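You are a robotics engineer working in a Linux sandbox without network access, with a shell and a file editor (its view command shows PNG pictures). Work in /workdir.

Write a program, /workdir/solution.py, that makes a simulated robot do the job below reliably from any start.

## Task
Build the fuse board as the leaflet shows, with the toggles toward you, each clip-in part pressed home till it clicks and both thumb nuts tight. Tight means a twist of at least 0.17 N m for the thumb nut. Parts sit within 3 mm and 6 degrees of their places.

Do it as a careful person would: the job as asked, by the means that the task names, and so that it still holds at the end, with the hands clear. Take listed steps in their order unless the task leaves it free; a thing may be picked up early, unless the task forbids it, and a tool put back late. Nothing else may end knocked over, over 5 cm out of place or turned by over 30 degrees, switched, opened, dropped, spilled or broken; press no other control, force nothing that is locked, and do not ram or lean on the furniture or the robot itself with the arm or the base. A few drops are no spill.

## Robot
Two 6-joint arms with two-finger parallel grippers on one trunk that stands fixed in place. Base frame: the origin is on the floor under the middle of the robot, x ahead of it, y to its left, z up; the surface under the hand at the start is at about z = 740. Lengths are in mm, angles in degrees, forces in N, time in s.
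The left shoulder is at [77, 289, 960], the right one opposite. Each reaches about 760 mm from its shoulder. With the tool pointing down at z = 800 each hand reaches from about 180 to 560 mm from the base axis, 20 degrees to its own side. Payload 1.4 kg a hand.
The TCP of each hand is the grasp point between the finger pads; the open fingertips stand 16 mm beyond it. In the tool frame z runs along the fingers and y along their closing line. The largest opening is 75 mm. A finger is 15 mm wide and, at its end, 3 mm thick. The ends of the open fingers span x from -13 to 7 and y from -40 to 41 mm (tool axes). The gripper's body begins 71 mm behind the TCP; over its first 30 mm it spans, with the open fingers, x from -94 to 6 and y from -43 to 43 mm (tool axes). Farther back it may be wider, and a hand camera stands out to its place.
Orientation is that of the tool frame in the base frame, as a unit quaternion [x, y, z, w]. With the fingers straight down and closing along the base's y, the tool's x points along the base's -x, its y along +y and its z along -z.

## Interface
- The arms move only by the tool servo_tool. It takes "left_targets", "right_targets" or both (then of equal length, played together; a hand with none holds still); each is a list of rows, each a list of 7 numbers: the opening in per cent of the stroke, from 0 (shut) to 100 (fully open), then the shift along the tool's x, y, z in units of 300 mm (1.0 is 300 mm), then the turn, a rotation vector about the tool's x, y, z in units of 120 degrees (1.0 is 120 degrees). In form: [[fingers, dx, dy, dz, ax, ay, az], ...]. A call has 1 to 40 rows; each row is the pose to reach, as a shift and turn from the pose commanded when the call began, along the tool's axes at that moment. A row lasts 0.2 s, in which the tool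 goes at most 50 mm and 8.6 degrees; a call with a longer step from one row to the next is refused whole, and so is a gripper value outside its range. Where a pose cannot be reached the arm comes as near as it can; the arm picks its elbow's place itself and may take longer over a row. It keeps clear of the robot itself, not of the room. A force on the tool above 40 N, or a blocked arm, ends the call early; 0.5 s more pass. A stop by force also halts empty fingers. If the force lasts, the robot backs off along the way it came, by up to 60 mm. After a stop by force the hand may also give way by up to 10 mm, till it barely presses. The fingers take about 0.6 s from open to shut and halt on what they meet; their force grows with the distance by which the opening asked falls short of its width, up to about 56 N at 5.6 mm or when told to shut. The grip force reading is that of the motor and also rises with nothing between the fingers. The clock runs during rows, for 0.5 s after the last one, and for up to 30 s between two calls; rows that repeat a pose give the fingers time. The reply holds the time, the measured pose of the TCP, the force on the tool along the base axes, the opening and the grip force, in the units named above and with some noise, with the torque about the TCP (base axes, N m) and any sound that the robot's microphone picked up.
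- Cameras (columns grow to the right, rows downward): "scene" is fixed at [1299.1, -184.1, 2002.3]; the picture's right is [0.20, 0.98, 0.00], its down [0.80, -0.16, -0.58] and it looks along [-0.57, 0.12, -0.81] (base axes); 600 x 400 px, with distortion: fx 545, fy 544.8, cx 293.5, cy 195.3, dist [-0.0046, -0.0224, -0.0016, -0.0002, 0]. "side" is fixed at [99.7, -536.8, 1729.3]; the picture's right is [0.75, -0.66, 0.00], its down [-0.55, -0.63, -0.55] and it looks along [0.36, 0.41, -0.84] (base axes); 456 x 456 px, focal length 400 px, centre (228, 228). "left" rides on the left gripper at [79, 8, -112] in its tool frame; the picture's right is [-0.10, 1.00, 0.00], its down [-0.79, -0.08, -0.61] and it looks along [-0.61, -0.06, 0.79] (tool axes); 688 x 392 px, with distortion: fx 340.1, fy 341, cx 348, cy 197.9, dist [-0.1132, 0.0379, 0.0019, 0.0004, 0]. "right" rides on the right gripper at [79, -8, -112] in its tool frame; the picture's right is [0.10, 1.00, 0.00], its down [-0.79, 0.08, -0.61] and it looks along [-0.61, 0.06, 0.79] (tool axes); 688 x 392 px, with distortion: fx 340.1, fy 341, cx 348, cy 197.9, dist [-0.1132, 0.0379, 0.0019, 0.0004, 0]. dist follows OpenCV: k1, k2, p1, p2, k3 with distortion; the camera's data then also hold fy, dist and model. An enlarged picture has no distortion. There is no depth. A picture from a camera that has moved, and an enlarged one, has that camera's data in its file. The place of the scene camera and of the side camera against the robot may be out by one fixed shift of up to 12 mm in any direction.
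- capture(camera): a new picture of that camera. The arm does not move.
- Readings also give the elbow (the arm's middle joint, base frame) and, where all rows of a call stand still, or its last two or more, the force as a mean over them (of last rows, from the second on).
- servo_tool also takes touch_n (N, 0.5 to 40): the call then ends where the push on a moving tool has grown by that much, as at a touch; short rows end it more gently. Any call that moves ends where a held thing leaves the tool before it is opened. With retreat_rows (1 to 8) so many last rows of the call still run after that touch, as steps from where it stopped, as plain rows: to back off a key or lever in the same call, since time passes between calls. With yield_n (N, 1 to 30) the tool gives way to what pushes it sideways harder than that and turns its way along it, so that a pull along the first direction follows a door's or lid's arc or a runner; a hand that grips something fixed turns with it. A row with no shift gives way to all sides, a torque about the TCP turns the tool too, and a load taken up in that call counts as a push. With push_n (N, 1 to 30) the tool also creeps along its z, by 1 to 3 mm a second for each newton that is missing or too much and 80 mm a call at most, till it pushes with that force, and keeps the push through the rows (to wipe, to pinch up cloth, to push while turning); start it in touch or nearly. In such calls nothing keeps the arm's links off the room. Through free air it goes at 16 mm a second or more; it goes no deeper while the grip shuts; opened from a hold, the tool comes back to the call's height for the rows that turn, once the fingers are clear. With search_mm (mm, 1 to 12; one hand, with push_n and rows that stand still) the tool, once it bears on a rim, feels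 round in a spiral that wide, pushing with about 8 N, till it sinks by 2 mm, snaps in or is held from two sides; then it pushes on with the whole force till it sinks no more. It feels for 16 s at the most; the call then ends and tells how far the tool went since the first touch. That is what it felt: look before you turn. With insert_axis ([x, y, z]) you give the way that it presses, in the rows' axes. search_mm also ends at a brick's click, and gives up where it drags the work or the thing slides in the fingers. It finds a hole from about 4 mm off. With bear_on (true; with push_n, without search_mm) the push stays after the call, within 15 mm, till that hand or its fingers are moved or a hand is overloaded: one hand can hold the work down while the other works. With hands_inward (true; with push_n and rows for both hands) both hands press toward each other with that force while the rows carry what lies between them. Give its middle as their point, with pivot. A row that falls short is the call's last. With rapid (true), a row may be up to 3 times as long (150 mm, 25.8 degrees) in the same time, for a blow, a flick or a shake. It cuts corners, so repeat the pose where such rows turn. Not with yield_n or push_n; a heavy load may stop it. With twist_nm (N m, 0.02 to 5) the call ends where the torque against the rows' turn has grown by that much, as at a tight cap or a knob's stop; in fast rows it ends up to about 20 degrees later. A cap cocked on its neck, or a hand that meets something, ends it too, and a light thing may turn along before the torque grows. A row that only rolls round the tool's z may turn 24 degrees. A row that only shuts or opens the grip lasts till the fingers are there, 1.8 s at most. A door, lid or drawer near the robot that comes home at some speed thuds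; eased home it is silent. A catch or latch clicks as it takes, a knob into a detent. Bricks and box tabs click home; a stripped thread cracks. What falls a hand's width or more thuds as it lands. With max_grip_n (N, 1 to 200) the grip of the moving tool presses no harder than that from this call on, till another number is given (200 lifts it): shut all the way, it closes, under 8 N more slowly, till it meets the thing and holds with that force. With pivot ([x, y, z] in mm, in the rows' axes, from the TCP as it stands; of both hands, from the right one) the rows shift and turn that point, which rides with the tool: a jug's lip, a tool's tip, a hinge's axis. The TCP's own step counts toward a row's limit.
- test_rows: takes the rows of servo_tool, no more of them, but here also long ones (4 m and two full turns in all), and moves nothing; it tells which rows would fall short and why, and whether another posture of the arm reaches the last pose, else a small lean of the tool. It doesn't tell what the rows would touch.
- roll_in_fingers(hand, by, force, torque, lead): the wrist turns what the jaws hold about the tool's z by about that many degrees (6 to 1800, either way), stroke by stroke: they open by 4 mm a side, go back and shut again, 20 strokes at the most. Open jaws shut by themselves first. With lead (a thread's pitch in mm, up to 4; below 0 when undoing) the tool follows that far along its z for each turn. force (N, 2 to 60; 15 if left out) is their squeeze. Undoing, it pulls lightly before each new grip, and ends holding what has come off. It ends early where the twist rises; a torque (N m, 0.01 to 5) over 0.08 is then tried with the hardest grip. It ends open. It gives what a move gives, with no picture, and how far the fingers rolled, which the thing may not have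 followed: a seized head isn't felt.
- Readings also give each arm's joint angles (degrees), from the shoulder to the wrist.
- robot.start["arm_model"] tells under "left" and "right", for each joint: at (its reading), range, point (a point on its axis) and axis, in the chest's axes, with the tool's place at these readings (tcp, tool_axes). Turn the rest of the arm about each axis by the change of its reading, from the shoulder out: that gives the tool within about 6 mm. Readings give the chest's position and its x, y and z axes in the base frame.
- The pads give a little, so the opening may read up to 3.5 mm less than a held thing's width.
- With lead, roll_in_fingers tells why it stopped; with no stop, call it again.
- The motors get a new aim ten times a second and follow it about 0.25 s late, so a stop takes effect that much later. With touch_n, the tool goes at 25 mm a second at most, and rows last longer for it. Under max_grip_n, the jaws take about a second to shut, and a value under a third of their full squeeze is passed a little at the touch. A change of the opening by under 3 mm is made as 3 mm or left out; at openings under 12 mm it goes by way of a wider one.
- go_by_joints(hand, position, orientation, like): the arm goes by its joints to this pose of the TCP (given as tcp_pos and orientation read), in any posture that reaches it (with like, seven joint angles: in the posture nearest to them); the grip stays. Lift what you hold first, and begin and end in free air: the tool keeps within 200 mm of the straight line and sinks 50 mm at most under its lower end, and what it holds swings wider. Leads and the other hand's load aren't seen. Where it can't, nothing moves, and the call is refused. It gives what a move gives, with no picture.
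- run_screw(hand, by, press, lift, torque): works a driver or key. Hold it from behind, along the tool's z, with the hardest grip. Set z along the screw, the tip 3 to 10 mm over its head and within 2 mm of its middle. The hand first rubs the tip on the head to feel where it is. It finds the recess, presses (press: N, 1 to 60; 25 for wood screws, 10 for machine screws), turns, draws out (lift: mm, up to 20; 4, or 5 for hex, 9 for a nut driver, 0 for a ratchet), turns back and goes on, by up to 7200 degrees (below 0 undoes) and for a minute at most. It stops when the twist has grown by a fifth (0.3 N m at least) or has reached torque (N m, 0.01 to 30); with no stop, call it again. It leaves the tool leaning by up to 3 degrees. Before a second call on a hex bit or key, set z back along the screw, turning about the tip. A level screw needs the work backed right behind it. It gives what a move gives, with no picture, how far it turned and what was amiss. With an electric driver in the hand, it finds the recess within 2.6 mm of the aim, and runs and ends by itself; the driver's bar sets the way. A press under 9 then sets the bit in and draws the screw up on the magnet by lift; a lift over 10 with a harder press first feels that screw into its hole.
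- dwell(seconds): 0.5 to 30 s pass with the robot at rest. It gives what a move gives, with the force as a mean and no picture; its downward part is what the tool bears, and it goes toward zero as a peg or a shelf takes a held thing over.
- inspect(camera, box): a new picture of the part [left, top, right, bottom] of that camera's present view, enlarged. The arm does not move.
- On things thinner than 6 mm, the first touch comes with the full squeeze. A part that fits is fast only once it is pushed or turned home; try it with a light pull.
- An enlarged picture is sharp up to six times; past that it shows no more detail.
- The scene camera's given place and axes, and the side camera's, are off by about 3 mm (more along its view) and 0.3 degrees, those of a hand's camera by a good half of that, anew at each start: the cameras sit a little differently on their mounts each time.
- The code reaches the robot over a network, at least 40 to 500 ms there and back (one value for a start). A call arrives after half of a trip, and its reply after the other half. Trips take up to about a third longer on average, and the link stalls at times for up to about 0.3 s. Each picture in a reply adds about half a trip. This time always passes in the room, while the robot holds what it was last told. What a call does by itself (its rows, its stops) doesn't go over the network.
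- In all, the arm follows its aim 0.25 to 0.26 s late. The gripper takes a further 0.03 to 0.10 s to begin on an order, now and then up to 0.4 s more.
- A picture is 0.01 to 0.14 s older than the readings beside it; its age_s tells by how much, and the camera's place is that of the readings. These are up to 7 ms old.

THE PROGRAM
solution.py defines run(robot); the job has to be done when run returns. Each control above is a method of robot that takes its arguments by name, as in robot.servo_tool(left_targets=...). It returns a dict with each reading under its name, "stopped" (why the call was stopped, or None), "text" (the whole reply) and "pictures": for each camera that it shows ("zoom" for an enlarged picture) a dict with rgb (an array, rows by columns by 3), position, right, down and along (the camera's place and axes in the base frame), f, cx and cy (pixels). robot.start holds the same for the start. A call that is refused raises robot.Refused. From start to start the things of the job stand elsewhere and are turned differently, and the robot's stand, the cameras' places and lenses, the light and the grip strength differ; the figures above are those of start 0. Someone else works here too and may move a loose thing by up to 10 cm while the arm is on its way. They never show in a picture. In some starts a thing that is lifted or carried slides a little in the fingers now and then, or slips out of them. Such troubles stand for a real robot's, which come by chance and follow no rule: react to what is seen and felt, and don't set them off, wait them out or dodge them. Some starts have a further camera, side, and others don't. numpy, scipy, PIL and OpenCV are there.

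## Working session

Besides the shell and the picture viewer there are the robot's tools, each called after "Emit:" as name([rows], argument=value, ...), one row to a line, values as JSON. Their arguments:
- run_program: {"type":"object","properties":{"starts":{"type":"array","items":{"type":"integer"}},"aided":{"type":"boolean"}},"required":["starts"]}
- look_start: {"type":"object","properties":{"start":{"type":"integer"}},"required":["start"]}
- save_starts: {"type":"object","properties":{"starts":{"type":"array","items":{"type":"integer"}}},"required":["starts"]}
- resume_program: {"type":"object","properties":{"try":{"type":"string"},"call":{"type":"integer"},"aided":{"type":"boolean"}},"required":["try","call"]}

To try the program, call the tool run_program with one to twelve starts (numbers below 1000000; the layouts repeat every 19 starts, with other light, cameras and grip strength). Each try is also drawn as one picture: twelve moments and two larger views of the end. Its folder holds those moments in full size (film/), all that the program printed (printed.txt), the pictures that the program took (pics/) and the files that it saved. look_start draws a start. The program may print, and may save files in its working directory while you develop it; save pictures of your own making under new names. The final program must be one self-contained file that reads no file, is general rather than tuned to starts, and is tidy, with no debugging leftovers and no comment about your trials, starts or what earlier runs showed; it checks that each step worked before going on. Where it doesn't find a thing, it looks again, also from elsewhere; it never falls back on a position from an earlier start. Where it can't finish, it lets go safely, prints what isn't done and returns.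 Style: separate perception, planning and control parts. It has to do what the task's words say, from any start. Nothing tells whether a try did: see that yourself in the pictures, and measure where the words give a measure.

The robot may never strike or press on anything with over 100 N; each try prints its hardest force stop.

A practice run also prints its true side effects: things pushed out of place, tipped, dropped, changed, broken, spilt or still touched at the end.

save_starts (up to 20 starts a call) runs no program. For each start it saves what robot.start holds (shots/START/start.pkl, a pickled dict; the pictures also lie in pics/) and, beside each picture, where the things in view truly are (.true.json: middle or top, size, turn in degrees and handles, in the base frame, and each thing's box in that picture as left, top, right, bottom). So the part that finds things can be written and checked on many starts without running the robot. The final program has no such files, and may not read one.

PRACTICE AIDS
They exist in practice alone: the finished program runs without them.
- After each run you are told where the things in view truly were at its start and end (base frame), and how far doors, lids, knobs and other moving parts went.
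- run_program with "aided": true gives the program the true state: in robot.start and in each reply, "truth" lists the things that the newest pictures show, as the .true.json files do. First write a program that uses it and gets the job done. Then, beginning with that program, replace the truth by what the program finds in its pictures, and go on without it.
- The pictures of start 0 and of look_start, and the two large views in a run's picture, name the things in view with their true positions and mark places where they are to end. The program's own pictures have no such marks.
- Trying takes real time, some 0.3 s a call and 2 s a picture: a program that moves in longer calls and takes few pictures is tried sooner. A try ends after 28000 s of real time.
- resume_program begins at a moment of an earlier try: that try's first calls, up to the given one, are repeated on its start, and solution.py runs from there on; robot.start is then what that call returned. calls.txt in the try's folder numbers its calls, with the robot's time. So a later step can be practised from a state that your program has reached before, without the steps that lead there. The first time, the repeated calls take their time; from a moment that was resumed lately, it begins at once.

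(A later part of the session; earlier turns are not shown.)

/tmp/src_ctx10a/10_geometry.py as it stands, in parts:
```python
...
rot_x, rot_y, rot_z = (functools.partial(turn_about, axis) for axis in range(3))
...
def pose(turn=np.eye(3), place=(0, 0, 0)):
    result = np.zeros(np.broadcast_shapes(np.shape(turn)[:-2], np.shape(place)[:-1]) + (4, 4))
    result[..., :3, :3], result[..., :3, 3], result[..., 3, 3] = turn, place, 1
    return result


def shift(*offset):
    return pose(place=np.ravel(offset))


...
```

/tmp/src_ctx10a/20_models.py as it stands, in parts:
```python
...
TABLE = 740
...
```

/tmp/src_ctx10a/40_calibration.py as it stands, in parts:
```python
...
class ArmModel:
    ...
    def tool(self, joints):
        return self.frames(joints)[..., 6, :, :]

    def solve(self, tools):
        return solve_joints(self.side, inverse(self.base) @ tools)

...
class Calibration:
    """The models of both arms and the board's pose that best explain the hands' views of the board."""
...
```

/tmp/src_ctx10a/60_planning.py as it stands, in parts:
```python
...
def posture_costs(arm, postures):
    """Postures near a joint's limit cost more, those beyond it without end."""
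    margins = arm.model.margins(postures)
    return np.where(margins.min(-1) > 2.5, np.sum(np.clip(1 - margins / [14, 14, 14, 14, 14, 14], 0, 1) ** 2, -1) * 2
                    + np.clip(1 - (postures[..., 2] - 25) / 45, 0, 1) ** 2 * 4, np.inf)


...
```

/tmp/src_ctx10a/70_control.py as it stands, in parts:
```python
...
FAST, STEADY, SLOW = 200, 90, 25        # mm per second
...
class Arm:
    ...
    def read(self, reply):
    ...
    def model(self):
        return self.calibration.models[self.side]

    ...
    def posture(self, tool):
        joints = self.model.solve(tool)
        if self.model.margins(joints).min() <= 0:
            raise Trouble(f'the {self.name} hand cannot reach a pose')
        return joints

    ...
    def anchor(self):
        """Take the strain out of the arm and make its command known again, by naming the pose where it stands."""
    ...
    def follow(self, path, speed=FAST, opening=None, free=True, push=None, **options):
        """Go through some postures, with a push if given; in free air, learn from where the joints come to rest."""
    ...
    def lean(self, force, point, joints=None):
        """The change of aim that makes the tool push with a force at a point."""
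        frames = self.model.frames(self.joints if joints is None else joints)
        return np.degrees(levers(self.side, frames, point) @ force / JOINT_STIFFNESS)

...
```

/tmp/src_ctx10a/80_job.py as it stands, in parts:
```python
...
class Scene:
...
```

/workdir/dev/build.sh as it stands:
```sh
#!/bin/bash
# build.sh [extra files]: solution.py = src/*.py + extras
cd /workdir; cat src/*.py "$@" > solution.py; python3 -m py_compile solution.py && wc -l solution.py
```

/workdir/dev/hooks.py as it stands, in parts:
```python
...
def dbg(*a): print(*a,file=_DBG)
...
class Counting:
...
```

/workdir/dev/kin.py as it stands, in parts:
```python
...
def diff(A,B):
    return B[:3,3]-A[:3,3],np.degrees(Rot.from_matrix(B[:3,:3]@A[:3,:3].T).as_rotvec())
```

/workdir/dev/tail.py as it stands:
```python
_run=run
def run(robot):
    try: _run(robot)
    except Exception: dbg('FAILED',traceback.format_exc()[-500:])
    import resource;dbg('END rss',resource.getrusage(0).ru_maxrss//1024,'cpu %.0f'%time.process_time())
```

```bash
cd /workdir; cat dev/entries.py; python3 dev/entries.py "bar" 052 | cut -c1-220
```

```text
import sys,glob,re
pat=sys.argv[1]
for f in sorted(sum((glob.glob('runs/%s*/dbg.txt'%r) for r in sys.argv[2:]),[])):
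    L=open(f).read().split('\n');idx=[i for i,l in enumerate(L) if l.startswith('MOVE')]+[len(L)]
    for a,b in zip(idx,idx[1:]):
        if re.search(pat,L[a]) and ' seat ' in L[a]:
            S=L[a:b];at=[re.sub(r' +',' ',l.split(']')[0][7:]+']') for l in S if l.startswith('    at')]
            g=re.search(r'grip (\[.*?\]) (\[.*?\])',L[a]);an=[l[11:].split(' clicks')[0] for l in S if l.startswith('    anchor')]
            re_=[l for l in S if l.startswith('    reach')]
            print(f.split('/')[1][:3]+f.split('start')[1][:-8].rjust(4),L[a].split(' seat')[0].split()[-1][0],re.sub(r' +',' ',g[1]+g[2]),'reach',re.sub(r' +',' ',re_[0][10:26]) if re_ else '','|',*[' '.join(x.strip('[] ').split()[:3])+';' for x in at[-3:]],'RG' if sum(l.startswith('    grip') and '(0' in l for l in S)>bool(re_) else '', 'snap' if any('snap' in l for l in S) else 'FAIL',an[-2] if len(an)>1 else an)
052 104 l [ 2. -0.1 24. ][ 0. -0. -1.] reach  | -2.4 0.4 5.3; 2.2 -1.7 4.4; 3.2 -2.5 2.4;  snap [0.2, 1.9, 17.4]
052 104 l [ 2.1 -0.3 28.1][-0.3 -0. -1. ] reach  | 2.2 2.2 6.4; -1.6 -1.9 5.; -1.8 -1.1 1.9;  snap [1.9, -0.9, 17.6]
052 128 l [ 2.4 -0.5 24.2][-0. 0. -1.] reach  | -2.3 2.3 7.9; 2.8 -1.6 6.7; 3.7 -3.9 2.3;  snap [4.6, -2.1, 14.9]
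052 128 l [-5.1 0.5 20.6][ 0.4 -0. -0.9] reach  | -0.4 3.9 6.6; 1.9 0.7 5.9; 2.7 -4.2 1.7; RG FAIL [-4.0, 5.8, 4.8]
052 128 l [-7.6 0.6 22.7][ 0.4 -0. -0.9] reach  | -1.9 1.9 5.7; 2.1 -2.5 5.1; 3.3 -4.4 1.5; RG snap [2.4, -2.0, 17.0]
052 148 r [ 0.6 0.4 27. ][-0. -0. -1.] reach  | -1.2 -0.3 6.5; 7.9 -9.6 5.3; 10.2 -9.7 5.1; RG FAIL [-3.2, -3.7, 5.3]
052 148 r [-0.4 0.4 28.6][ 0. -0. -1.] reach  | -2.5 1.3 4.8; 0.7 -1.4 4.2; -0.3 -1.2 0.5; RG snap [0.9, 0.5, 22.6]
052 148 r [ 6.3 0. 23.5][-0.6 0. -0.8] reach [ 1.8 0.3 -0.7  | 3.2 -4.2 3.5; 1.1 1. 2.3; -3.1 0.9 1.1;  FAIL [-4.8, -0.5, -0.7]
052 148 r [ 6.8 0.5 25.4][-0.7 -0. -0.7] reach  | 2.4 0.5 1.4; -3.3 -1. 2.3; -6.2 -1.9 0.6;  FAIL ['[-1.5, -9.2, 33.8]']
052 148 l [ 3.3 0. 25.4][-0.3 0. -1. ] reach  |  FAIL ['[3.9, 1.2, 0.6]']
052 168 l [ 0.7 -0.8 25.5][-0.2 -0. -1. ] reach  | -3.1 -0.9 6.; 1.1 -3.3 5.7; 1.9 -3.5 2.2;  snap [0.0, 1.8, 15.1]
052 168 l [ 3.5 -0.5 26.6][-0.5 -0. -0.9] reach  |  FAIL ['[0.5, 0.6, 4.1]']
052  39 l [ 1.8 -0.5 24.5][ 0. 0. -1.] reach  | -1.5 1.5 7.; 3.4 -2.1 5.5; 3.2 -3.8 2.;  snap [4.9, -1.5, 19.0]
052  39 l [ 3.7 -0.8 25.9][-0.3 0. -1. ] reach  | -4.9 -0.4 5.; 3.4 -2.7 4.9; 4.3 -3.9 2.2;  snap [3.6, -1.1, 17.7]
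052  59 l [-0.9 -0.1 27.9][ 0. 0. -1.] reach  | 4.9 5.7 6.1; -2.6 -2.5 5.9; -1.7 -2.3 2.5;  snap [0.4, -0.6, 17.3]
052  59 l [ 0.4 0.3 25. ][ 0. -0. -1.] reach  | -3.1 1. 6.4; 1.3 -3. 4.4; 2.5 -3.6 2.2;  snap [1.9, -0.1, 17.8]
052  79 l [-9. -0.6 26.9][ 0. 0. -1.] reach  | 1.6 2. 5.2; -0.9 -3. 4.7; -7.2 -2.6 2.1;  FAIL ['[1.5, -1.2, 29.5]']
052  79 l [ 3.3 0. 25.4][-0.3 0. -1. ] reach [ 1.1 0.2 -0.1  | -3.6 0.1 4.6; 3.1 -1.5 5.6; 3.4 -2.4 1.9;  snap [0.6, 0.8, 15.0]
052  79 l [ 3.7 -0.6 24.6][-0.3 0. -1. ] reach  | -3.8 0. 4.6; 2.7 -1.9 4.3; 4.6 -2.9 1.4;  snap [0.9, 0.8, 13.1]
052  99 l [ 0. -0.4 28.2][ 0. 0. -1.] reach  | 2.9 1. 4.8; -2. -3. 4.1; -1.2 -3. 0.5;  snap [-0.3, 0.7, 19.4]
052  99 l [ 4.7 -0.3 25.8][-0.4 -0. -0.9] reach  | -2.1 1.2 5.3; 3.9 -3. 4.2; 4.8 -3.9 0.5;  snap [-0.4, 4.2, 18.7]
```

```bash
cd /workdir; python3 - <<'P'
import glob,re
for f in sorted(glob.glob('runs/0[345]*/dbg.txt')):
    L=open(f).read().split('\n')
    try: T={int(l.split()[0]):float(l.split()[1]) for l in open(f.replace('dbg','calls')) if l[0].isdigit()}
    except: continue
    n=sum(1 for l in L if l.startswith('    grip') and '(0' in l and '(0, 25)' not in l);out=[]
    for i,l in enumerate(L):
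        if l.startswith('TROUBLE') and 'slipped' in l:
            said=[x for x in L[max(0,i-3):i] if 'said' in x]
            out.append(l[12:].split(' has')[0]+'@'+'>'.join(re.findall(r"'(\w+)'",l)[2:4])+(' '+re.sub(r'.*said\[(\d+)\].*?(row \d+)?\s*\(.*',r'\1 \2',said[-1])[:30] if said else ''))
    th=sum('thud' in l for l in L)
    if n>8 or out: print(f[5:-8],'grips',n,'thuds',th,out)
P
grep -n "SOCKETS\|PLATE\|HOOD_TOP\|STUDS\|THREAD\|TIGHT" src/20_models.py | head -12 | cut -c1-220; sed -n '/^def board/,/^BOARD_HULL/p' src/20_models.py | cut -c1-220
```

```text
037_start0 grips 18 thuds 0 []
041_start0 grips 10 thuds 0 []
045_start0 grips 11 thuds 0 []
045_start13 grips 10 thuds 0 []
045_start7 grips 27 thuds 0 []
047_start124 grips 30 thuds 0 []
047_start187 grips 10 thuds 0 []
047_start20 grips 10 thuds 1 ['end stop@hover_over>travel 347 row 5']
047_start60 grips 27 thuds 0 ['purple breaker@lift>move 733 row 9']
052_start128 grips 30 thuds 0 []
052_start168 grips 6 thuds 0 ['green terminal bar@clip_in>enter 249 row 11']
052_start39 grips 29 thuds 0 []
052_start59 grips 34 thuds 0 ['black breaker@take>lift 650 row 9', 'black breaker@take>lift 675 row 9', 'hood@take>lift 1030 row 11', 'clear cover@set_down>hover_over 1223 row 14']
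052_start79 grips 29 thuds 0 []
052_start99 grips 25 thuds 0 []
140:STUDS = ((-112, -64), (112, 64))
142:SOCKETS = {BLUE: (-46, -72), GREEN: (50, -72)}
143:PLATE, RAIL_SEAT, HOOD_TOP, STUD_TOP = 17, 18.55, 67, 76.5
144:THREAD_LENGTH, THREAD_PITCH, TIGHT = 6, 1, .17          # mm, mm and N m
148:    solids = [box(WOOD, 152, 108, (0, 12)), box(WHITE, 135, 94.8, (12, PLATE)), box(STEEL, 108.3, 17.5, (22.25, 24.55))]
149:    solids += walls(WHITE, 0, 0, 131, 91, 2, (PLATE, 22.7))
150:    solids += [box(WHITE, (s * 101.3, s * 108.8), 16, (PLATE, 30.5)) for s in (-1, 1)]
152:    for paint, place in SOCKETS.items():
153:        solids += walls(paint, *place, 43.55, 10.5, 2.8, (PLATE, 20.75))
154:    for place in STUDS:
155:        solids += [disc(WHITE, *place, 8.1, (PLATE, 62.3)), disc(WHITE, *place, 8.1, (62.3, 63.7), top_radius=6.8),
158:        solids += collar(WHITE, *place, [(10.7, PLATE), (14.9, PLATE), (14.9, 22.75), (11.9, 22.75), (10.7, 20.8)])
def board_shape():
    solids = [box(WOOD, 152, 108, (0, 12)), box(WHITE, 135, 94.8, (12, PLATE)), box(STEEL, 108.3, 17.5, (22.25, 24.55))]
    solids += walls(WHITE, 0, 0, 131, 91, 2, (PLATE, 22.7))
    solids += [box(WHITE, (s * 101.3, s * 108.8), 16, (PLATE, 30.5)) for s in (-1, 1)]
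    solids += [disc(STEEL, s * 143.1, t * 99.1, 4.5, (12, 12.6), 12) for s in (-1, 1) for t in (-1, 1)]
    for paint, place in SOCKETS.items():
        solids += walls(paint, *place, 43.55, 10.5, 2.8, (PLATE, 20.75))
    for place in STUDS:
        solids += [disc(WHITE, *place, 8.1, (PLATE, 62.3)), disc(WHITE, *place, 8.1, (62.3, 63.7), top_radius=6.8),
                   disc(STEEL, *place, 2.9, (62.3, STUD_TOP), 12)]
    for place in GROMMET_HOLES:
        solids += collar(WHITE, *place, [(10.7, PLATE), (14.9, PLATE), (14.9, 22.75), (11.9, 22.75), (10.7, 20.8)])
        solids += [disc(DARK, *place, 11, (PLATE, PLATE + .1))]
    return Shape(solids)


BOARD = board_shape()
BOARD_HULL = Shape([box(WOOD, 152, 108, (0, 12)), box(WHITE, 135, 95, (12, 21)), box(STEEL, 108, 17.5, (20, 24.5)),
```

```bash
cd /workdir; sed -n '396,424p;608,618p' runs/052_start59/dbg.txt | grep -v "CHECK\|anchor\|settle" | cut -c1-190; grep -B8 "said\[733" runs/047_start60/dbg.txt | grep "MOVE\|reach\|grip" | cut -c1-190;  sed -n '745,764p' runs/052_start59/dbg.txt | grep -v "CHECK\|anchor\|settle\|register" | cut -c1-170
```

```text
STEP 11 black breaker
MOVE black breaker right set down 6.8 at [ 724. -295.] grip [ 0.  -8.3 42.4] [ 0.   0.9 -0.5] [ 0.  -0.5 -0.9] 17.8 goal [ 463.5 -373.5  740. ] 7s
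    reach [-2.  -0.  -0.4  0.1 -0.1  0. ] q [ -0.  68.  66. -13.  86.  -2.]
    grip right (0, 200) 17.2 52.8
      said[650] stopped in row 9 (right hand): the held thing left the tool; the commanded pose is now the measured one
TROUBLE the black breaker has slipped from the fingers ['attempt', 'carry_out', 'take', 'lift', 'move', 'follow', 'send']
    grip right (24,) 24.1 0.0
    search black breaker [ 732. -295.  834.] -> [ 724. -296.  776.] [0. 0. 1.] TRUE-est [ 1.   0.5 -0.3] tilt 0 yaw -85.0
MOVE black breaker right set down 7.5 at [ 724. -296.] grip [  0.  -19.   61.9] [ 0.   0.8 -0.6] [ 0.  -0.6 -0.8] 17.8 goal [ 393.5 -373.5  740. ] 5s
    reach [ 2.1  0.3 -0.3  0.   0.7  0.1] q [-0. 66. 59.  4. 86. -3.]
    grip right (0, 200) 17.2 53.4
      said[675] stopped in row 9 (right hand): the held thing left the tool; the commanded pose is now the measured one
TROUBLE the black breaker has slipped from the fingers ['attempt', 'carry_out', 'take', 'lift', 'move', 'follow', 'send']
    grip right (24,) 24.1 0.1
    search black breaker [ 729. -295.  822.] -> [ 726. -294.  776.] [0. 0. 1.] TRUE-est [ 1.2  0.5 -0.3] tilt 0 yaw -85.0
MOVE black breaker right set down 7.5 at [ 726. -294.] grip [  0.  -28.7  24.8] [ 0.   0.8 -0.6] [ 0.  -0.6 -0.8] 17.8 goal [ 463.5 -373.5  740. ] 5s
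    reach [ 0.1  0.5 -1.1 -0.   0.3 -0.1] q [-0. 68. 64. -3. 85. -3.]
    grip right (0, 200) 17.2 52.8
    grip left (24,) 24.1 0.1
    search hood [555. 452. 771.] -> [561. 460. 772.] [0. 0. 1.] TRUE-est [ 0.3 -0.4  0.4] tilt 0 yaw 90.0
MOVE hood left seat 1.5 at [561. 460.] grip [ -1. -63.  70.] [ 0.  0. -1.] [-1.  0. -0.] 12.7 goal [484.3  50.4 757. ] 2s
    reach [ 0.8  0.8 -0.5 -0.2 -0.  -0.1] q [ -15.   52.   70.   59.   90. -104.]
    grip left (0, 200) 13.5 53.1
      said[1030] stopped in row 11 (left hand): the held thing left the tool; the commanded pose is now the measured one
TROUBLE the hood has slipped from the fingers ['attempt', 'carry_out', 'take', 'lift', 'move', 'follow', 'send']
    grip left (24,) 24.1 0.1
    grip right (57.3,) 57.3 0.0
MOVE purple breaker right seat 3.7 at [ 425. -254.] grip [ 5.8  0.  63.6] [-0.3  0.  -1. ] [-1.   0.   0.3] 45.0 goal [534.8 -62.3 758.5] 4s
    reach [-0.3 -0.6  0.2 -0.  -0.3  0.2] q [ -7.  37. 102.  44.  76.  81.]
    grip right (0, 200) 44.3 59.2
    reach [-0.  -0.1 -0.3 -0.  -0.1  0.1] q [63. 57. 74. 20. 84. -9.]
    grip left (0, 20) 53.5 15.9
    refit [0.1 0.2 0.1 0.1 0.1 0.1] None
    refit [-1.7  0.5  1.3  0.7  0.3 -0.2] None
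    measured [-2.3  3.5 79.9  4.5  1.6  0.9]
    refit [-0.  -0.3 -0.1 -0.8 -0.4  0.1] None
    measured [ 1.6 -3.1 78.3  5.9  1.1  0. ]
    at [ 2.8 -2.8 37.   5.2  1.4  0. ] [1.5, 0.7, 1.2] [ 26.  43.  75.  45.  66. -61.]
TROUBLE the clear cover does not sit in the fingers as it should ['attempt', 'carry_out', 'clip_in', 'enter', 'line_up', 'look_at_held', 'refit_held']
MOVE clear cover left set down 4.5 at [481.  47.] grip [ 6.2  0.4 22. ] [-0.5 -0.  -0.9] [ 0.9  0.  -0.5] 54.5 goal [317.2 360.4 740. ] 8s
      said[1223] stopped in row 14 (left hand): the held thing left the tool; the commanded pose is now the measured one
TROUBLE the clear cover has slipped from the fingers ['attempt', 'carry_out', 'set_down', 'hover_over', 'travel', 'route', 'follow', 'send']
    grip left (39.4,) 38.9 0.1
```

```bash
cd /workdir; cat dev/m.py; for s in 79 39 128 59; do grep -B6 "clear cover does not sit" runs/052_start$s/dbg.txt | grep register | tail -1; done; awk '/CHECKPOINT 1097/,/CHECKPOINT 1150/' runs/052_start39/dbg.txt | grep "measured\|  at \|MOVE\|TROUBLE\|stroke\|refit" | head -36 | cut -c1-150
```

```text
import cv2,numpy as np,sys,glob
# m.py RUN cols idx... -> /tmp/m.jpg
d=glob.glob('/workdir/runs/%03d_*'%int(sys.argv[1]) if sys.argv[1].isdigit() else '/workdir/runs/'+sys.argv[1])[0];c=int(sys.argv[2]);ims=[]
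w=min(740,1500//c);h=w*430//740
for a in sys.argv[3:]:
    im=cv2.imread(d+('/v%03d.jpg'%int(a) if a.isdigit() else '/'+a));k=min(w/im.shape[1],h/im.shape[0]);im=cv2.resize(im,None,fx=k,fy=k,interpolation=cv2.INTER_AREA)
    b=np.zeros((h,w,3),'u1');b[:im.shape[0],:im.shape[1]]=im[:h,:w];cv2.putText(b,a,(3,12),0,.45,(0,255,255),1);ims.append(b)
while len(ims)%c: ims.append(ims[0]*0)
cv2.imwrite('/tmp/m.jpg',np.vstack([np.hstack(ims[i:i+c]) for i in range(0,len(ims),c)]))
    register [ 0.6  0.4  0.1 -0.   0.1 -0. ] v270
    register [ 0.7  0.  -0.   0.1  0.1 -0. ] v297
    register [ 0.5 -0.7 -0.2  0.1  0.  -0. ] v291
    register [-1.   0.3  0.   0.1  0.  -0. ] v287
    stroke 185
    refit [ 0.  -0.  -0.1 -0.  -0.3 -0.2] None
    measured [-1.  -3.  29.7  0.1 -0.   0.7]
    at [ 1.  -3.7  8.1 -1.  -0.3  0.2] [-5.4, 0.5, 0.1] [  8.  63.  44.  81.  53. -99.]
    refit [ 0.   0.  -0.   0.1 -0.2  0.1] None
    measured [ 1.4 -5.1  8.6 -1.3 -0.2 -0. ]
    refit [ 0.  -0.  -0.  -0.1 -0.1 -0.1] None
    measured [ 0.1 -0.1 14.9  0.3  0.4  0.2]
    at [ 2.6 -2.7  1.5 -0.8 -0.7 -0.1] [2.1, -2.0, 6.3] 
    at [   0.5    5.4   28.5    0.2    2.9 -179.9] [3.9, 1.9, -1.4] 
    at [   1.5    3.    34.9    0.4    2.3 -179.9] [-7.5, -4.1, -1.3] [ 24.  61.  41.  84. 126. 102.]
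TROUBLE the thumb nut did not catch its thread ['attempt', 'carry_out', 'screw_on', 'start_nut']
MOVE thumb nut right seat 4.1 at [ 552. -162.] grip [ 6.   0.  18.6] [-0.6 -0.  -0.8] [ 0.8 -0.  -0.6] 23.4 goal [ 548.9 -161.   808.9] 3s
    stroke 185
    refit [ 0.1  0.  -0.1 -0.2 -0.4 -0.1] None
    measured [-1.6  6.2 32.3  1.7  1.   0.5]
    refit [ 0.  -0.  -0.  -0.3 -0.3 -0.1] None
    measured [ 0.4 -1.8 27.3 -0.6  0.5  0.3]
    at [ 0.6 -4.1 14.5 -1.1 -0.1 -0.1] [8.7, 0.5, -1.1] [  8.  62.  44.  81.  54. -97.]
    refit [ 0.   0.  -0.   0.3 -0.2  0.1] None
    measured [ 0.5 -5.2 15.  -1.1  0.  -0.3]
    refit [ 0.   0.  -0.   0.1 -0.1  0.1] None
    measured [ 0.4 -1.2 14.8 -0.4  0.3 -0.5]
    at [ 3.7 -1.2  2.7 -0.6 -1.1 -0.1] [0.7, -1.7, 5.5] 
    at [  -0.5    5.6   29.    -0.1    3.7 -179.8] [0.5, 0.1, -2.6] 
    at [  -1.7    7.4   48.4   -0.7    5.  -179.8] [-7.1, -3.1, -2.5] [ 24.  59.  41.  83. 125. 101.]
TROUBLE the thumb nut did not catch its thread ['attempt', 'carry_out', 'screw_on', 'start_nut']
MOVE thumb nut right set down 4.0 at [ 556. -159.] grip [ 5.7  0.1 18.6] [-0.6 -0.  -0.8] [ 0.8 -0.  -0.6] 23.4 goal [ 555.  -550.6  740.1] 4s
    at [ 389.9    5.9  -59.7    0.3    0.2 -135.1] [1.1, 0.3, 1.3] [-28.  50.  88.   7.  91.   2.]
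    at [ 390.6    7.4  -68.8    0.6    0.4 -135.1] [1.2, 0.2, 2.1] [-28.  51.  88.   5.  91.   2.]
MOVE thumb nut right seat 6.6 at [ 555. -549.] grip [-3.3  0.  21.4] [ 0.3  0.  -1. ] [-1.   0.  -0.3] 24 goal [ 548.9 -161.   808.9] 7s
    at [388.6   3.4 -24.1   0.3   0.2  45.4] [1.1, -0.8, -2.6] [-28.  68.  39.  58.  90.   1.]
    refit [-1.1 -0.2 -1.7 -0.2 -0.  -0.2] None
    measured [388.6   3.6 -21.9   0.5   0.2  45.6]
    stroke 210
    refit [ 0.4 -0.  -1.3 -0.1  0.  -0.1] None
```

```bash
cd /workdir; cat > dev/exp16.py <<'P'
def run(robot):
    robot=Counting(robot);scene=Scene(robot);arm=scene.arms[1]
    for a in scene.arms: a.anchor()
    hold=pose(rot_y(180+37))@shift(1,0,-9)
    best=None
    for x in np.arange(500,640,4):
        frames=shift(x,-161,870)@pose(rot_z(-np.arange(0,720,5)))
        P=arm.model.solve(frames@hold);c=posture_costs(arm,P);able=c<min(c.min()+2,9)
        smooth=np.abs(np.diff(P,axis=0,prepend=P[:1])).max(1)<20
        runs=[list(r) for g,r in itertools.groupby(range(len(P)),lambda i:able[i] and smooth[i]) if g]
        L=max(runs,key=len,default=[])
        if len(L)>25 and P[L,2].min()>38: best=frames[L[:42]]@hold
    tools=best;dbg(len(tools),arm.model.solve(tools[[0,len(tools)//2,-1]]))
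    arm.follow([arm.posture(shift(40*Z)@tools[0])]);arm.follow([arm.posture(tools[0])])
    def rep(tag,t): dbg(tag,'miss',arm.tool[:3,3]-t[:3,3],'aim-mot',arm.aim-arm.motors,'push',arm.push,'mot',arm.motors.round())
    rep('start',tools[0])
    for piece in np.array_split(tools[1:],len(tools)//8):
        arm.follow([arm.posture(t) for t in piece],STEADY,free=False,push=arm.lean(-3*Z,piece[-1][:3,3],arm.posture(piece[-1])));rep('piece',piece[-1])
    dbg(arm.reply['text'][-400:])
    arm.anchor();rep('anchor',tools[-1])
    for k in range(4):
        arm.follow([arm.posture(t) for t in tools[::-1]]);rep('back',tools[0])
        arm.follow([arm.posture(t) for t in tools[1:]],free=False,**({'twist_nm':.9} if k>1 else {}));rep('forth',tools[-1])
P
dev/build.sh dev/hooks.py dev/exp16.py dev/tail.py
```

```text
2654 solution.py
```

Emit:
run_program(starts=[39], aided=true)

```text
start 39: the program ran to its end; ended at 2 s after 2 calls; force stops 0; side effects: none; picture: runs/053_start39/film.png
truly, at the start (base frame, mm): fuse board hood middle [686.0, 352.0, 772.0], turned -112.0 degrees; red toggle main switch middle [397.0, -534.0, 758.0], turned 87.0 degrees; blue toggle safety switch middle [514.0, -577.0, 758.0], turned -135.0 degrees; green toggle breaker middle [477.0, -399.0, 776.0], turned -72.0 degrees; orange toggle breaker middle [572.0, -317.0, 776.0], turned -119.0 degrees; black toggle breaker middle [426.0, -461.0, 776.0], turned -100.0 degrees; black toggle breaker middle [610.0, -412.0, 776.0], turned -111.0 degrees; purple toggle breaker middle [440.0, -245.0, 776.0], turned -107.0 degrees; yellow toggle breaker middle [632.0, -518.0, 776.0], turned -55.0 degrees; end stop middle [636.0, -240.0, 745.0], turned -54.0 degrees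; end stop middle [622.0, -26.0, 745.0], turned 179.0 degrees; blue terminal bar middle [299.0, -307.0, 747.0], turned -153.0 degrees; green terminal bar middle [379.0, -340.0, 747.0], turned -96.0 degrees; cable grommet middle [338.0, 10.0, 752.0], turned -111.0 degrees; cable grommet middle [525.0, 131.0, 752.0], turned -124.0 degrees; cable grommet middle [306.0, 328.0, 752.0], turned 102.0 degrees
truly, at the end (base frame, mm): fuse board hood middle [686.0, 352.0, 772.0], turned -112.0 degrees; red toggle main switch middle [397.0, -534.0, 758.0], turned 87.0 degrees; blue toggle safety switch middle [514.0, -577.0, 758.0], turned -135.0 degrees; green toggle breaker middle [477.0, -399.0, 776.0], turned -72.0 degrees; orange toggle breaker middle [572.0, -317.0, 776.0], turned -119.0 degrees; black toggle breaker middle [426.0, -461.0, 776.0], turned -100.0 degrees; black toggle breaker middle [610.0, -412.0, 776.0], turned -111.0 degrees; purple toggle breaker middle [440.0, -245.0, 776.0], turned -107.0 degrees; yellow toggle breaker middle [632.0, -518.0, 776.0], turned -55.0 degrees; end stop middle [636.0, -240.0, 745.0], turned -54.0 degrees; end stop middle [622.0, -26.0, 745.0], turned 179.0 degrees; blue terminal bar middle [299.0, -307.0, 747.0], turned -153.0 degrees; green terminal bar middle [379.0, -340.0, 747.0], turned -96.0 degrees; cable grommet middle [338.0, 10.0, 752.0], turned -111.0 degrees; cable grommet middle [525.0, 131.0, 752.0], turned -124.0 degrees; cable grommet middle [306.0, 328.0, 752.0], turned 102.0 degrees
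```

```bash
cd /workdir; cut -c1-200 runs/053_start39/dbg.txt
```

```text
    anchor [0.3, -0.7, -0.2] clicks 0
    anchor [0.5, 0.1, -0.6] clicks 0
FAILED Traceback (most recent call last):
  File "solution.py", line 2652, in run
    try: _run(robot)
         ~~~~^^^^^^^
  File "solution.py", line 2639, in run
    tools=best;dbg(len(tools),arm.model.solve(tools[[0,len(tools)//2,-1]]))
                   ~~~^^^^^^^
TypeError: object of type 'NoneType' has no len()

END rss 99 cpu 1
```

```bash
cd /workdir; cat > /tmp/t.py <<'P'
exec(open('/workdir/dev/tools.py').read())
C=Calibration(pose(rot_z(-90),(500,0,TABLE)));M=C.models[-1]
class A: model=M
hold=pose(rot_y(180+37))@shift(1,0,-9)
for x in (500,520,540,560):
    frames=shift(x,-161,850)@pose(rot_z(-np.arange(0,720,5)))
    P=M.solve(frames@hold);c=posture_costs(A,P);able=c<min(c.min()+2,9)
    smooth=np.abs(np.diff(P,axis=0,prepend=P[:1])).max(1)<20
    runs=[list(r) for g,r in itertools.groupby(range(len(P)),lambda i:able[i] and smooth[i]) if g]
    L=max(runs,key=len,default=[]);print(x,len(L),P[[L[0],L[:42][-1]]].round() if L else '')
P
python3 /tmp/t.py
```

```text
500 8 [[  1.  64.  49.  81.  55.  67.]
 [  1.  37. 100.  33.  55. 109.]]
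520 7 [[  0.  66.  46.  80.  54.  72.]
 [  1.  41.  93.  35.  55. 109.]]
540 6 [[  32.   43.   89.   35.  124. -113.]
 [  32.   64.   50.   73.  126.  -81.]]
560 5 [[  30.   46.   84.   37.  124. -114.]
 [  31.   63.   50.   68.  127.  -89.]]
```

```bash
cd /workdir; sed -i 's/rot_y(180+37))/rot_y(180+37)@rot_z(180))/' /tmp/t.py dev/exp16.py; python3 /tmp/t.py; sed -i 's/shift(x,-161,870)/shift(x,-161,850)/; s/np.arange(500,640,4)/[545]/; s/if len(L)>25 and P\[L,2\].min()>38: //' dev/exp16.py; dev/build.sh dev/hooks.py dev/exp16.py dev/tail.py
```

```text
500 38 [[   9.   54.   58.   78.   54. -104.]
 [  26.   53.   58.   78.  126.  104.]]
520 37 [[  8.  57.  52.  77.  53. -98.]
 [ 25.  59.  47.  82. 126. 103.]]
540 34 [[  8.  60.  45.  77.  53. -93.]
 [ 24.  58.  50.  73. 127.  89.]]
560 31 [[  8.  59.  47.  69.  53. -80.]
 [ 23.  60.  45.  71. 126.  82.]]
2654 solution.py
```

Emit:
run_program(starts=[39], aided=true)

```text
start 39: the program ran to its end; ended at 2 s after 2 calls; force stops 0; side effects: none; picture: runs/054_start39/film.png
truly, at the start (base frame, mm): fuse board hood middle [686.0, 352.0, 772.0], turned -112.0 degrees; red toggle main switch middle [397.0, -534.0, 758.0], turned 87.0 degrees; blue toggle safety switch middle [514.0, -577.0, 758.0], turned -135.0 degrees; green toggle breaker middle [477.0, -399.0, 776.0], turned -72.0 degrees; orange toggle breaker middle [572.0, -317.0, 776.0], turned -119.0 degrees; black toggle breaker middle [426.0, -461.0, 776.0], turned -100.0 degrees; black toggle breaker middle [610.0, -412.0, 776.0], turned -111.0 degrees; purple toggle breaker middle [440.0, -245.0, 776.0], turned -107.0 degrees; yellow toggle breaker middle [632.0, -518.0, 776.0], turned -55.0 degrees; end stop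 middle [636.0, -240.0, 745.0], turned -54.0 degrees; end stop middle [622.0, -26.0, 745.0], turned 179.0 degrees; blue terminal bar middle [299.0, -307.0, 747.0], turned -153.0 degrees; green terminal bar middle [379.0, -340.0, 747.0], turned -96.0 degrees; cable grommet middle [338.0, 10.0, 752.0], turned -111.0 degrees; cable grommet middle [525.0, 131.0, 752.0], turned -124.0 degrees; cable grommet middle [306.0, 328.0, 752.0], turned 102.0 degrees
truly, at the end (base frame, mm): fuse board hood middle [686.0, 352.0, 772.0], turned -112.0 degrees; red toggle main switch middle [397.0, -534.0, 758.0], turned 87.0 degrees; blue toggle safety switch middle [514.0, -577.0, 758.0], turned -135.0 degrees; green toggle breaker middle [477.0, -399.0, 776.0], turned -72.0 degrees; orange toggle breaker middle [572.0, -317.0, 776.0], turned -119.0 degrees; black toggle breaker middle [426.0, -461.0, 776.0], turned -100.0 degrees; black toggle breaker middle [610.0, -412.0, 776.0], turned -111.0 degrees; purple toggle breaker middle [440.0, -245.0, 776.0], turned -107.0 degrees; yellow toggle breaker middle [632.0, -518.0, 776.0], turned -55.0 degrees; end stop middle [636.0, -240.0, 745.0], turned -54.0 degrees; end stop middle [622.0, -26.0, 745.0], turned 179.0 degrees; blue terminal bar middle [299.0, -307.0, 747.0], turned -153.0 degrees; green terminal bar middle [379.0, -340.0, 747.0], turned -96.0 degrees; cable grommet middle [338.0, 10.0, 752.0], turned -111.0 degrees; cable grommet middle [525.0, 131.0, 752.0], turned -124.0 degrees; cable grommet middle [306.0, 328.0, 752.0], turned 102.0 degrees
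```

```bash
cd /workdir; cut -c1-200 runs/054_start39/dbg.txt
```

```text
    anchor [0.3, -0.7, -0.2] clicks 0
    anchor [0.5, 0.1, -0.6] clicks 0
34 [[  7.9  62.3  41.1  79.1  52.9 -92.7]
 [ 16.1  32.9  96.7  14.2  90.5   1.1]
 [ 24.1  59.3  46.6  74.2 126.6  88.8]]
FAILED Traceback (most recent call last):
  File "solution.py", line 2652, in run
    try: _run(robot)
         ~~~~^^^^^^^
  File "solution.py", line 2640, in run
    arm.follow([arm.posture(shift(40*Z)@tools[0])]);arm.follow([arm.posture(tools[0])])
                ~~~~~~~~~~~^^^^^^^^^^^^^^^^^^^^^^
  File "solution.py", line 1675, in posture
    raise Trouble(f'the {self.name} hand cannot reach a pose')
<run_path>.Trouble: the right hand cannot reach a pose

END rss 99 cpu 1
```

```bash
cd /workdir; sed -i 's/arm.follow(\[arm.posture(shift(40\*Z)@tools\[0\])\]);arm.follow(\[arm.posture(tools\[0\])\])/arm.follow([arm.posture(shift(40*Z)@tools[17])]);arm.follow([arm.posture(t) for t in tools[17::-1]])/' dev/exp16.py; dev/build.sh dev/hooks.py dev/exp16.py dev/tail.py
```

```text
2654 solution.py
```

Emit:
run_program(starts=[39], aided=true)

```text
start 39: the program ran to its end; ended at 92 s after 26 calls; force stops 0; side effects: none; picture: runs/055_start39/film.png
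truly, at the start (base frame, mm): fuse board hood middle [686.0, 352.0, 772.0], turned -112.0 degrees; red toggle main switch middle [397.0, -534.0, 758.0], turned 87.0 degrees; blue toggle safety switch middle [514.0, -577.0, 758.0], turned -135.0 degrees; green toggle breaker middle [477.0, -399.0, 776.0], turned -72.0 degrees; orange toggle breaker middle [572.0, -317.0, 776.0], turned -119.0 degrees; black toggle breaker middle [426.0, -461.0, 776.0], turned -100.0 degrees; black toggle breaker middle [610.0, -412.0, 776.0], turned -111.0 degrees; purple toggle breaker middle [440.0, -245.0, 776.0], turned -107.0 degrees; yellow toggle breaker middle [632.0, -518.0, 776.0], turned -55.0 degrees; end stop middle [636.0, -240.0, 745.0], turned -54.0 degrees; end stop middle [622.0, -26.0, 745.0], turned 179.0 degrees; blue terminal bar middle [299.0, -307.0, 747.0], turned -153.0 degrees; green terminal bar middle [379.0, -340.0, 747.0], turned -96.0 degrees; cable grommet middle [338.0, 10.0, 752.0], turned -111.0 degrees; cable grommet middle [525.0, 131.0, 752.0], turned -124.0 degrees; cable grommet middle [306.0, 328.0, 752.0], turned 102.0 degrees
truly, at the end (base frame, mm): fuse board hood middle [686.0, 352.0, 772.0], turned -112.0 degrees; red toggle main switch middle [397.0, -534.0, 758.0], turned 87.0 degrees; blue toggle safety switch middle [514.0, -577.0, 758.0], turned -135.0 degrees; green toggle breaker middle [477.0, -399.0, 776.0], turned -72.0 degrees; orange toggle breaker middle [572.0, -317.0, 776.0], turned -119.0 degrees; black toggle breaker middle [426.0, -461.0, 776.0], turned -100.0 degrees; black toggle breaker middle [610.0, -412.0, 776.0], turned -111.0 degrees; purple toggle breaker middle [440.0, -245.0, 776.0], turned -107.0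 degrees; yellow toggle breaker middle [632.0, -518.0, 776.0], turned -55.0 degrees; end stop middle [636.0, -240.0, 745.0], turned -54.0 degrees; end stop middle [622.0, -26.0, 745.0], turned 179.0 degrees; blue terminal bar middle [299.0, -307.0, 747.0], turned -153.0 degrees; green terminal bar middle [379.0, -340.0, 747.0], turned -96.0 degrees; cable grommet middle [338.0, 10.0, 752.0], turned -111.0 degrees; cable grommet middle [525.0, 131.0, 752.0], turned -124.0 degrees; cable grommet middle [306.0, 328.0, 752.0], turned 102.0 degrees
```

```bash
cd /workdir; cut -c1-200 runs/055_start39/dbg.txt
```

```text
    anchor [0.3, -0.7, -0.2] clicks 0
    anchor [0.5, 0.1, -0.6] clicks 0
34 [[  7.9  62.3  41.1  79.1  52.9 -92.7]
 [ 16.1  32.9  96.7  14.2  90.5   1.1]
 [ 24.1  59.3  46.6  74.2 126.6  88.8]]
start miss [ 1.4  2.2 -0.4] aim-mot [-0.4  1.5 -0.7  1.4 -0.8 -1. ] push [0. 0. 0. 0. 0. 0.] mot [  8.  62.  40.  79.  52. -93.]
piece miss [-11.1  -5.8 -15.9] aim-mot [ 0.6 -2.1  0.7 -1.4  1.   1. ] push [ 0.   1.   0.7  1.4  0.7 -0. ] mot [ 10.  39.  87.  29.  66. -38.]
piece miss [-12.5  -4.7 -16.9] aim-mot [ 0.5 -2.   0.6 -0.9  0.9  0.9] push [ 0.   1.   0.7  1.9 -0.   0. ] mot [16. 34. 98. 15. 91.  1.]
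piece miss [-13.3  -3.8 -15. ] aim-mot [ 0.4  1.5 -1.2  1.1  0.9  1. ] push [ 0.   1.   0.7  1.3 -0.7 -0. ] mot [ 22.  39.  86.  31. 115.  41.]
piece miss [ -6.4  -0.7 -12.1] aim-mot [ 0.5  1.4 -0.6  0.9  1.   0.9] push [ 0.   1.   0.5  0.  -1.1  0. ] mot [ 24.  60.  47.  75. 126.  89.]
0.805, -0.18, 0.251]
right_ft_force: [-5.1, -3.1, -0.3]
right_wrist_torque: [0.04, -0.02, 0.04]
right_width: 75.0
right_gripper_force: 0.1
right_joint angles: [24.1, 60.1, 0.0, 46.6, 74.7, 125.9, 88.9]
right_elbow: [287.0, -197.8, 1091.1]
right joints allow a turn about the tool's z of: [20.0, -30.0]
chest position: [0.1, -0.1, 960.0]
chest axes: [[1.0, 0.0, 0.0], [0.0, 1.0, 0.0], [0.0, 0.0, 1.0]]
    anchor [-5.1, -3.1, -0.3] clicks 0
anchor miss [ -5.6  -0.5 -11.3] aim-mot [ 0.1 -0.1  0.3 -0.1 -0.  -0.1] push [0. 0. 0. 0. 0. 0.] mot [ 24.  60.  46.  75. 126.  89.]
back miss [-1.9  0.4 -1.6] aim-mot [-0.5  1.7 -1.3  1.5 -1.  -1. ] push [0. 0. 0. 0. 0. 0.] mot [  8.  62.  41.  79.  53. -93.]
forth miss [-1.3 -1.5  0.9] aim-mot [ 0.4  2.  -1.9  1.5  0.9  0.6] push [0. 0. 0. 0. 0. 0.] mot [ 24.  59.  47.  74. 127.  89.]
back miss [-0.2  0.3  0.2] aim-mot [-0.5  2.  -1.8  1.9 -0.9 -1.1] push [0. 0. 0. 0. 0. 0.] mot [  8.  62.  41.  79.  52. -93.]
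forth miss [ 0.4 -1.2  0.8] aim-mot [ 0.5  2.  -1.8  1.9  1.   1.1] push [0. 0. 0. 0. 0. 0.] mot [ 24.  59.  46.  74. 127.  89.]
back miss [ 6.9  0.4 -0. ] aim-mot [-0.5  1.2 -0.4  2.5 -1.  -0.9] push [0. 0. 0. 0. 0. 0.] mot [  8.  63.  39.  78.  53. -93.]
forth miss [-4.1 -3.3  0.8] aim-mot [ 0.5  1.6 -1.   1.5  1.   1. ] push [0. 0. 0. 0. 0. 0.] mot [ 24.  59.  47.  75. 127.  89.]
back miss [-5.1 -0.5 -4.6] aim-mot [-0.5  1.4 -1.8  2.3 -0.9 -1.2] push [0. 0. 0. 0. 0. 0.] mot [  8.  62.  42.  79.  53. -93.]
forth miss [-0.9 -1.9  5.4] aim-mot [ 0.5  1.3 -0.3  0.7  0.9  1. ] push [0. 0. 0. 0. 0. 0.] mot [ 24.  59.  45.  76. 127.  89.]
END rss 99 cpu 1
```

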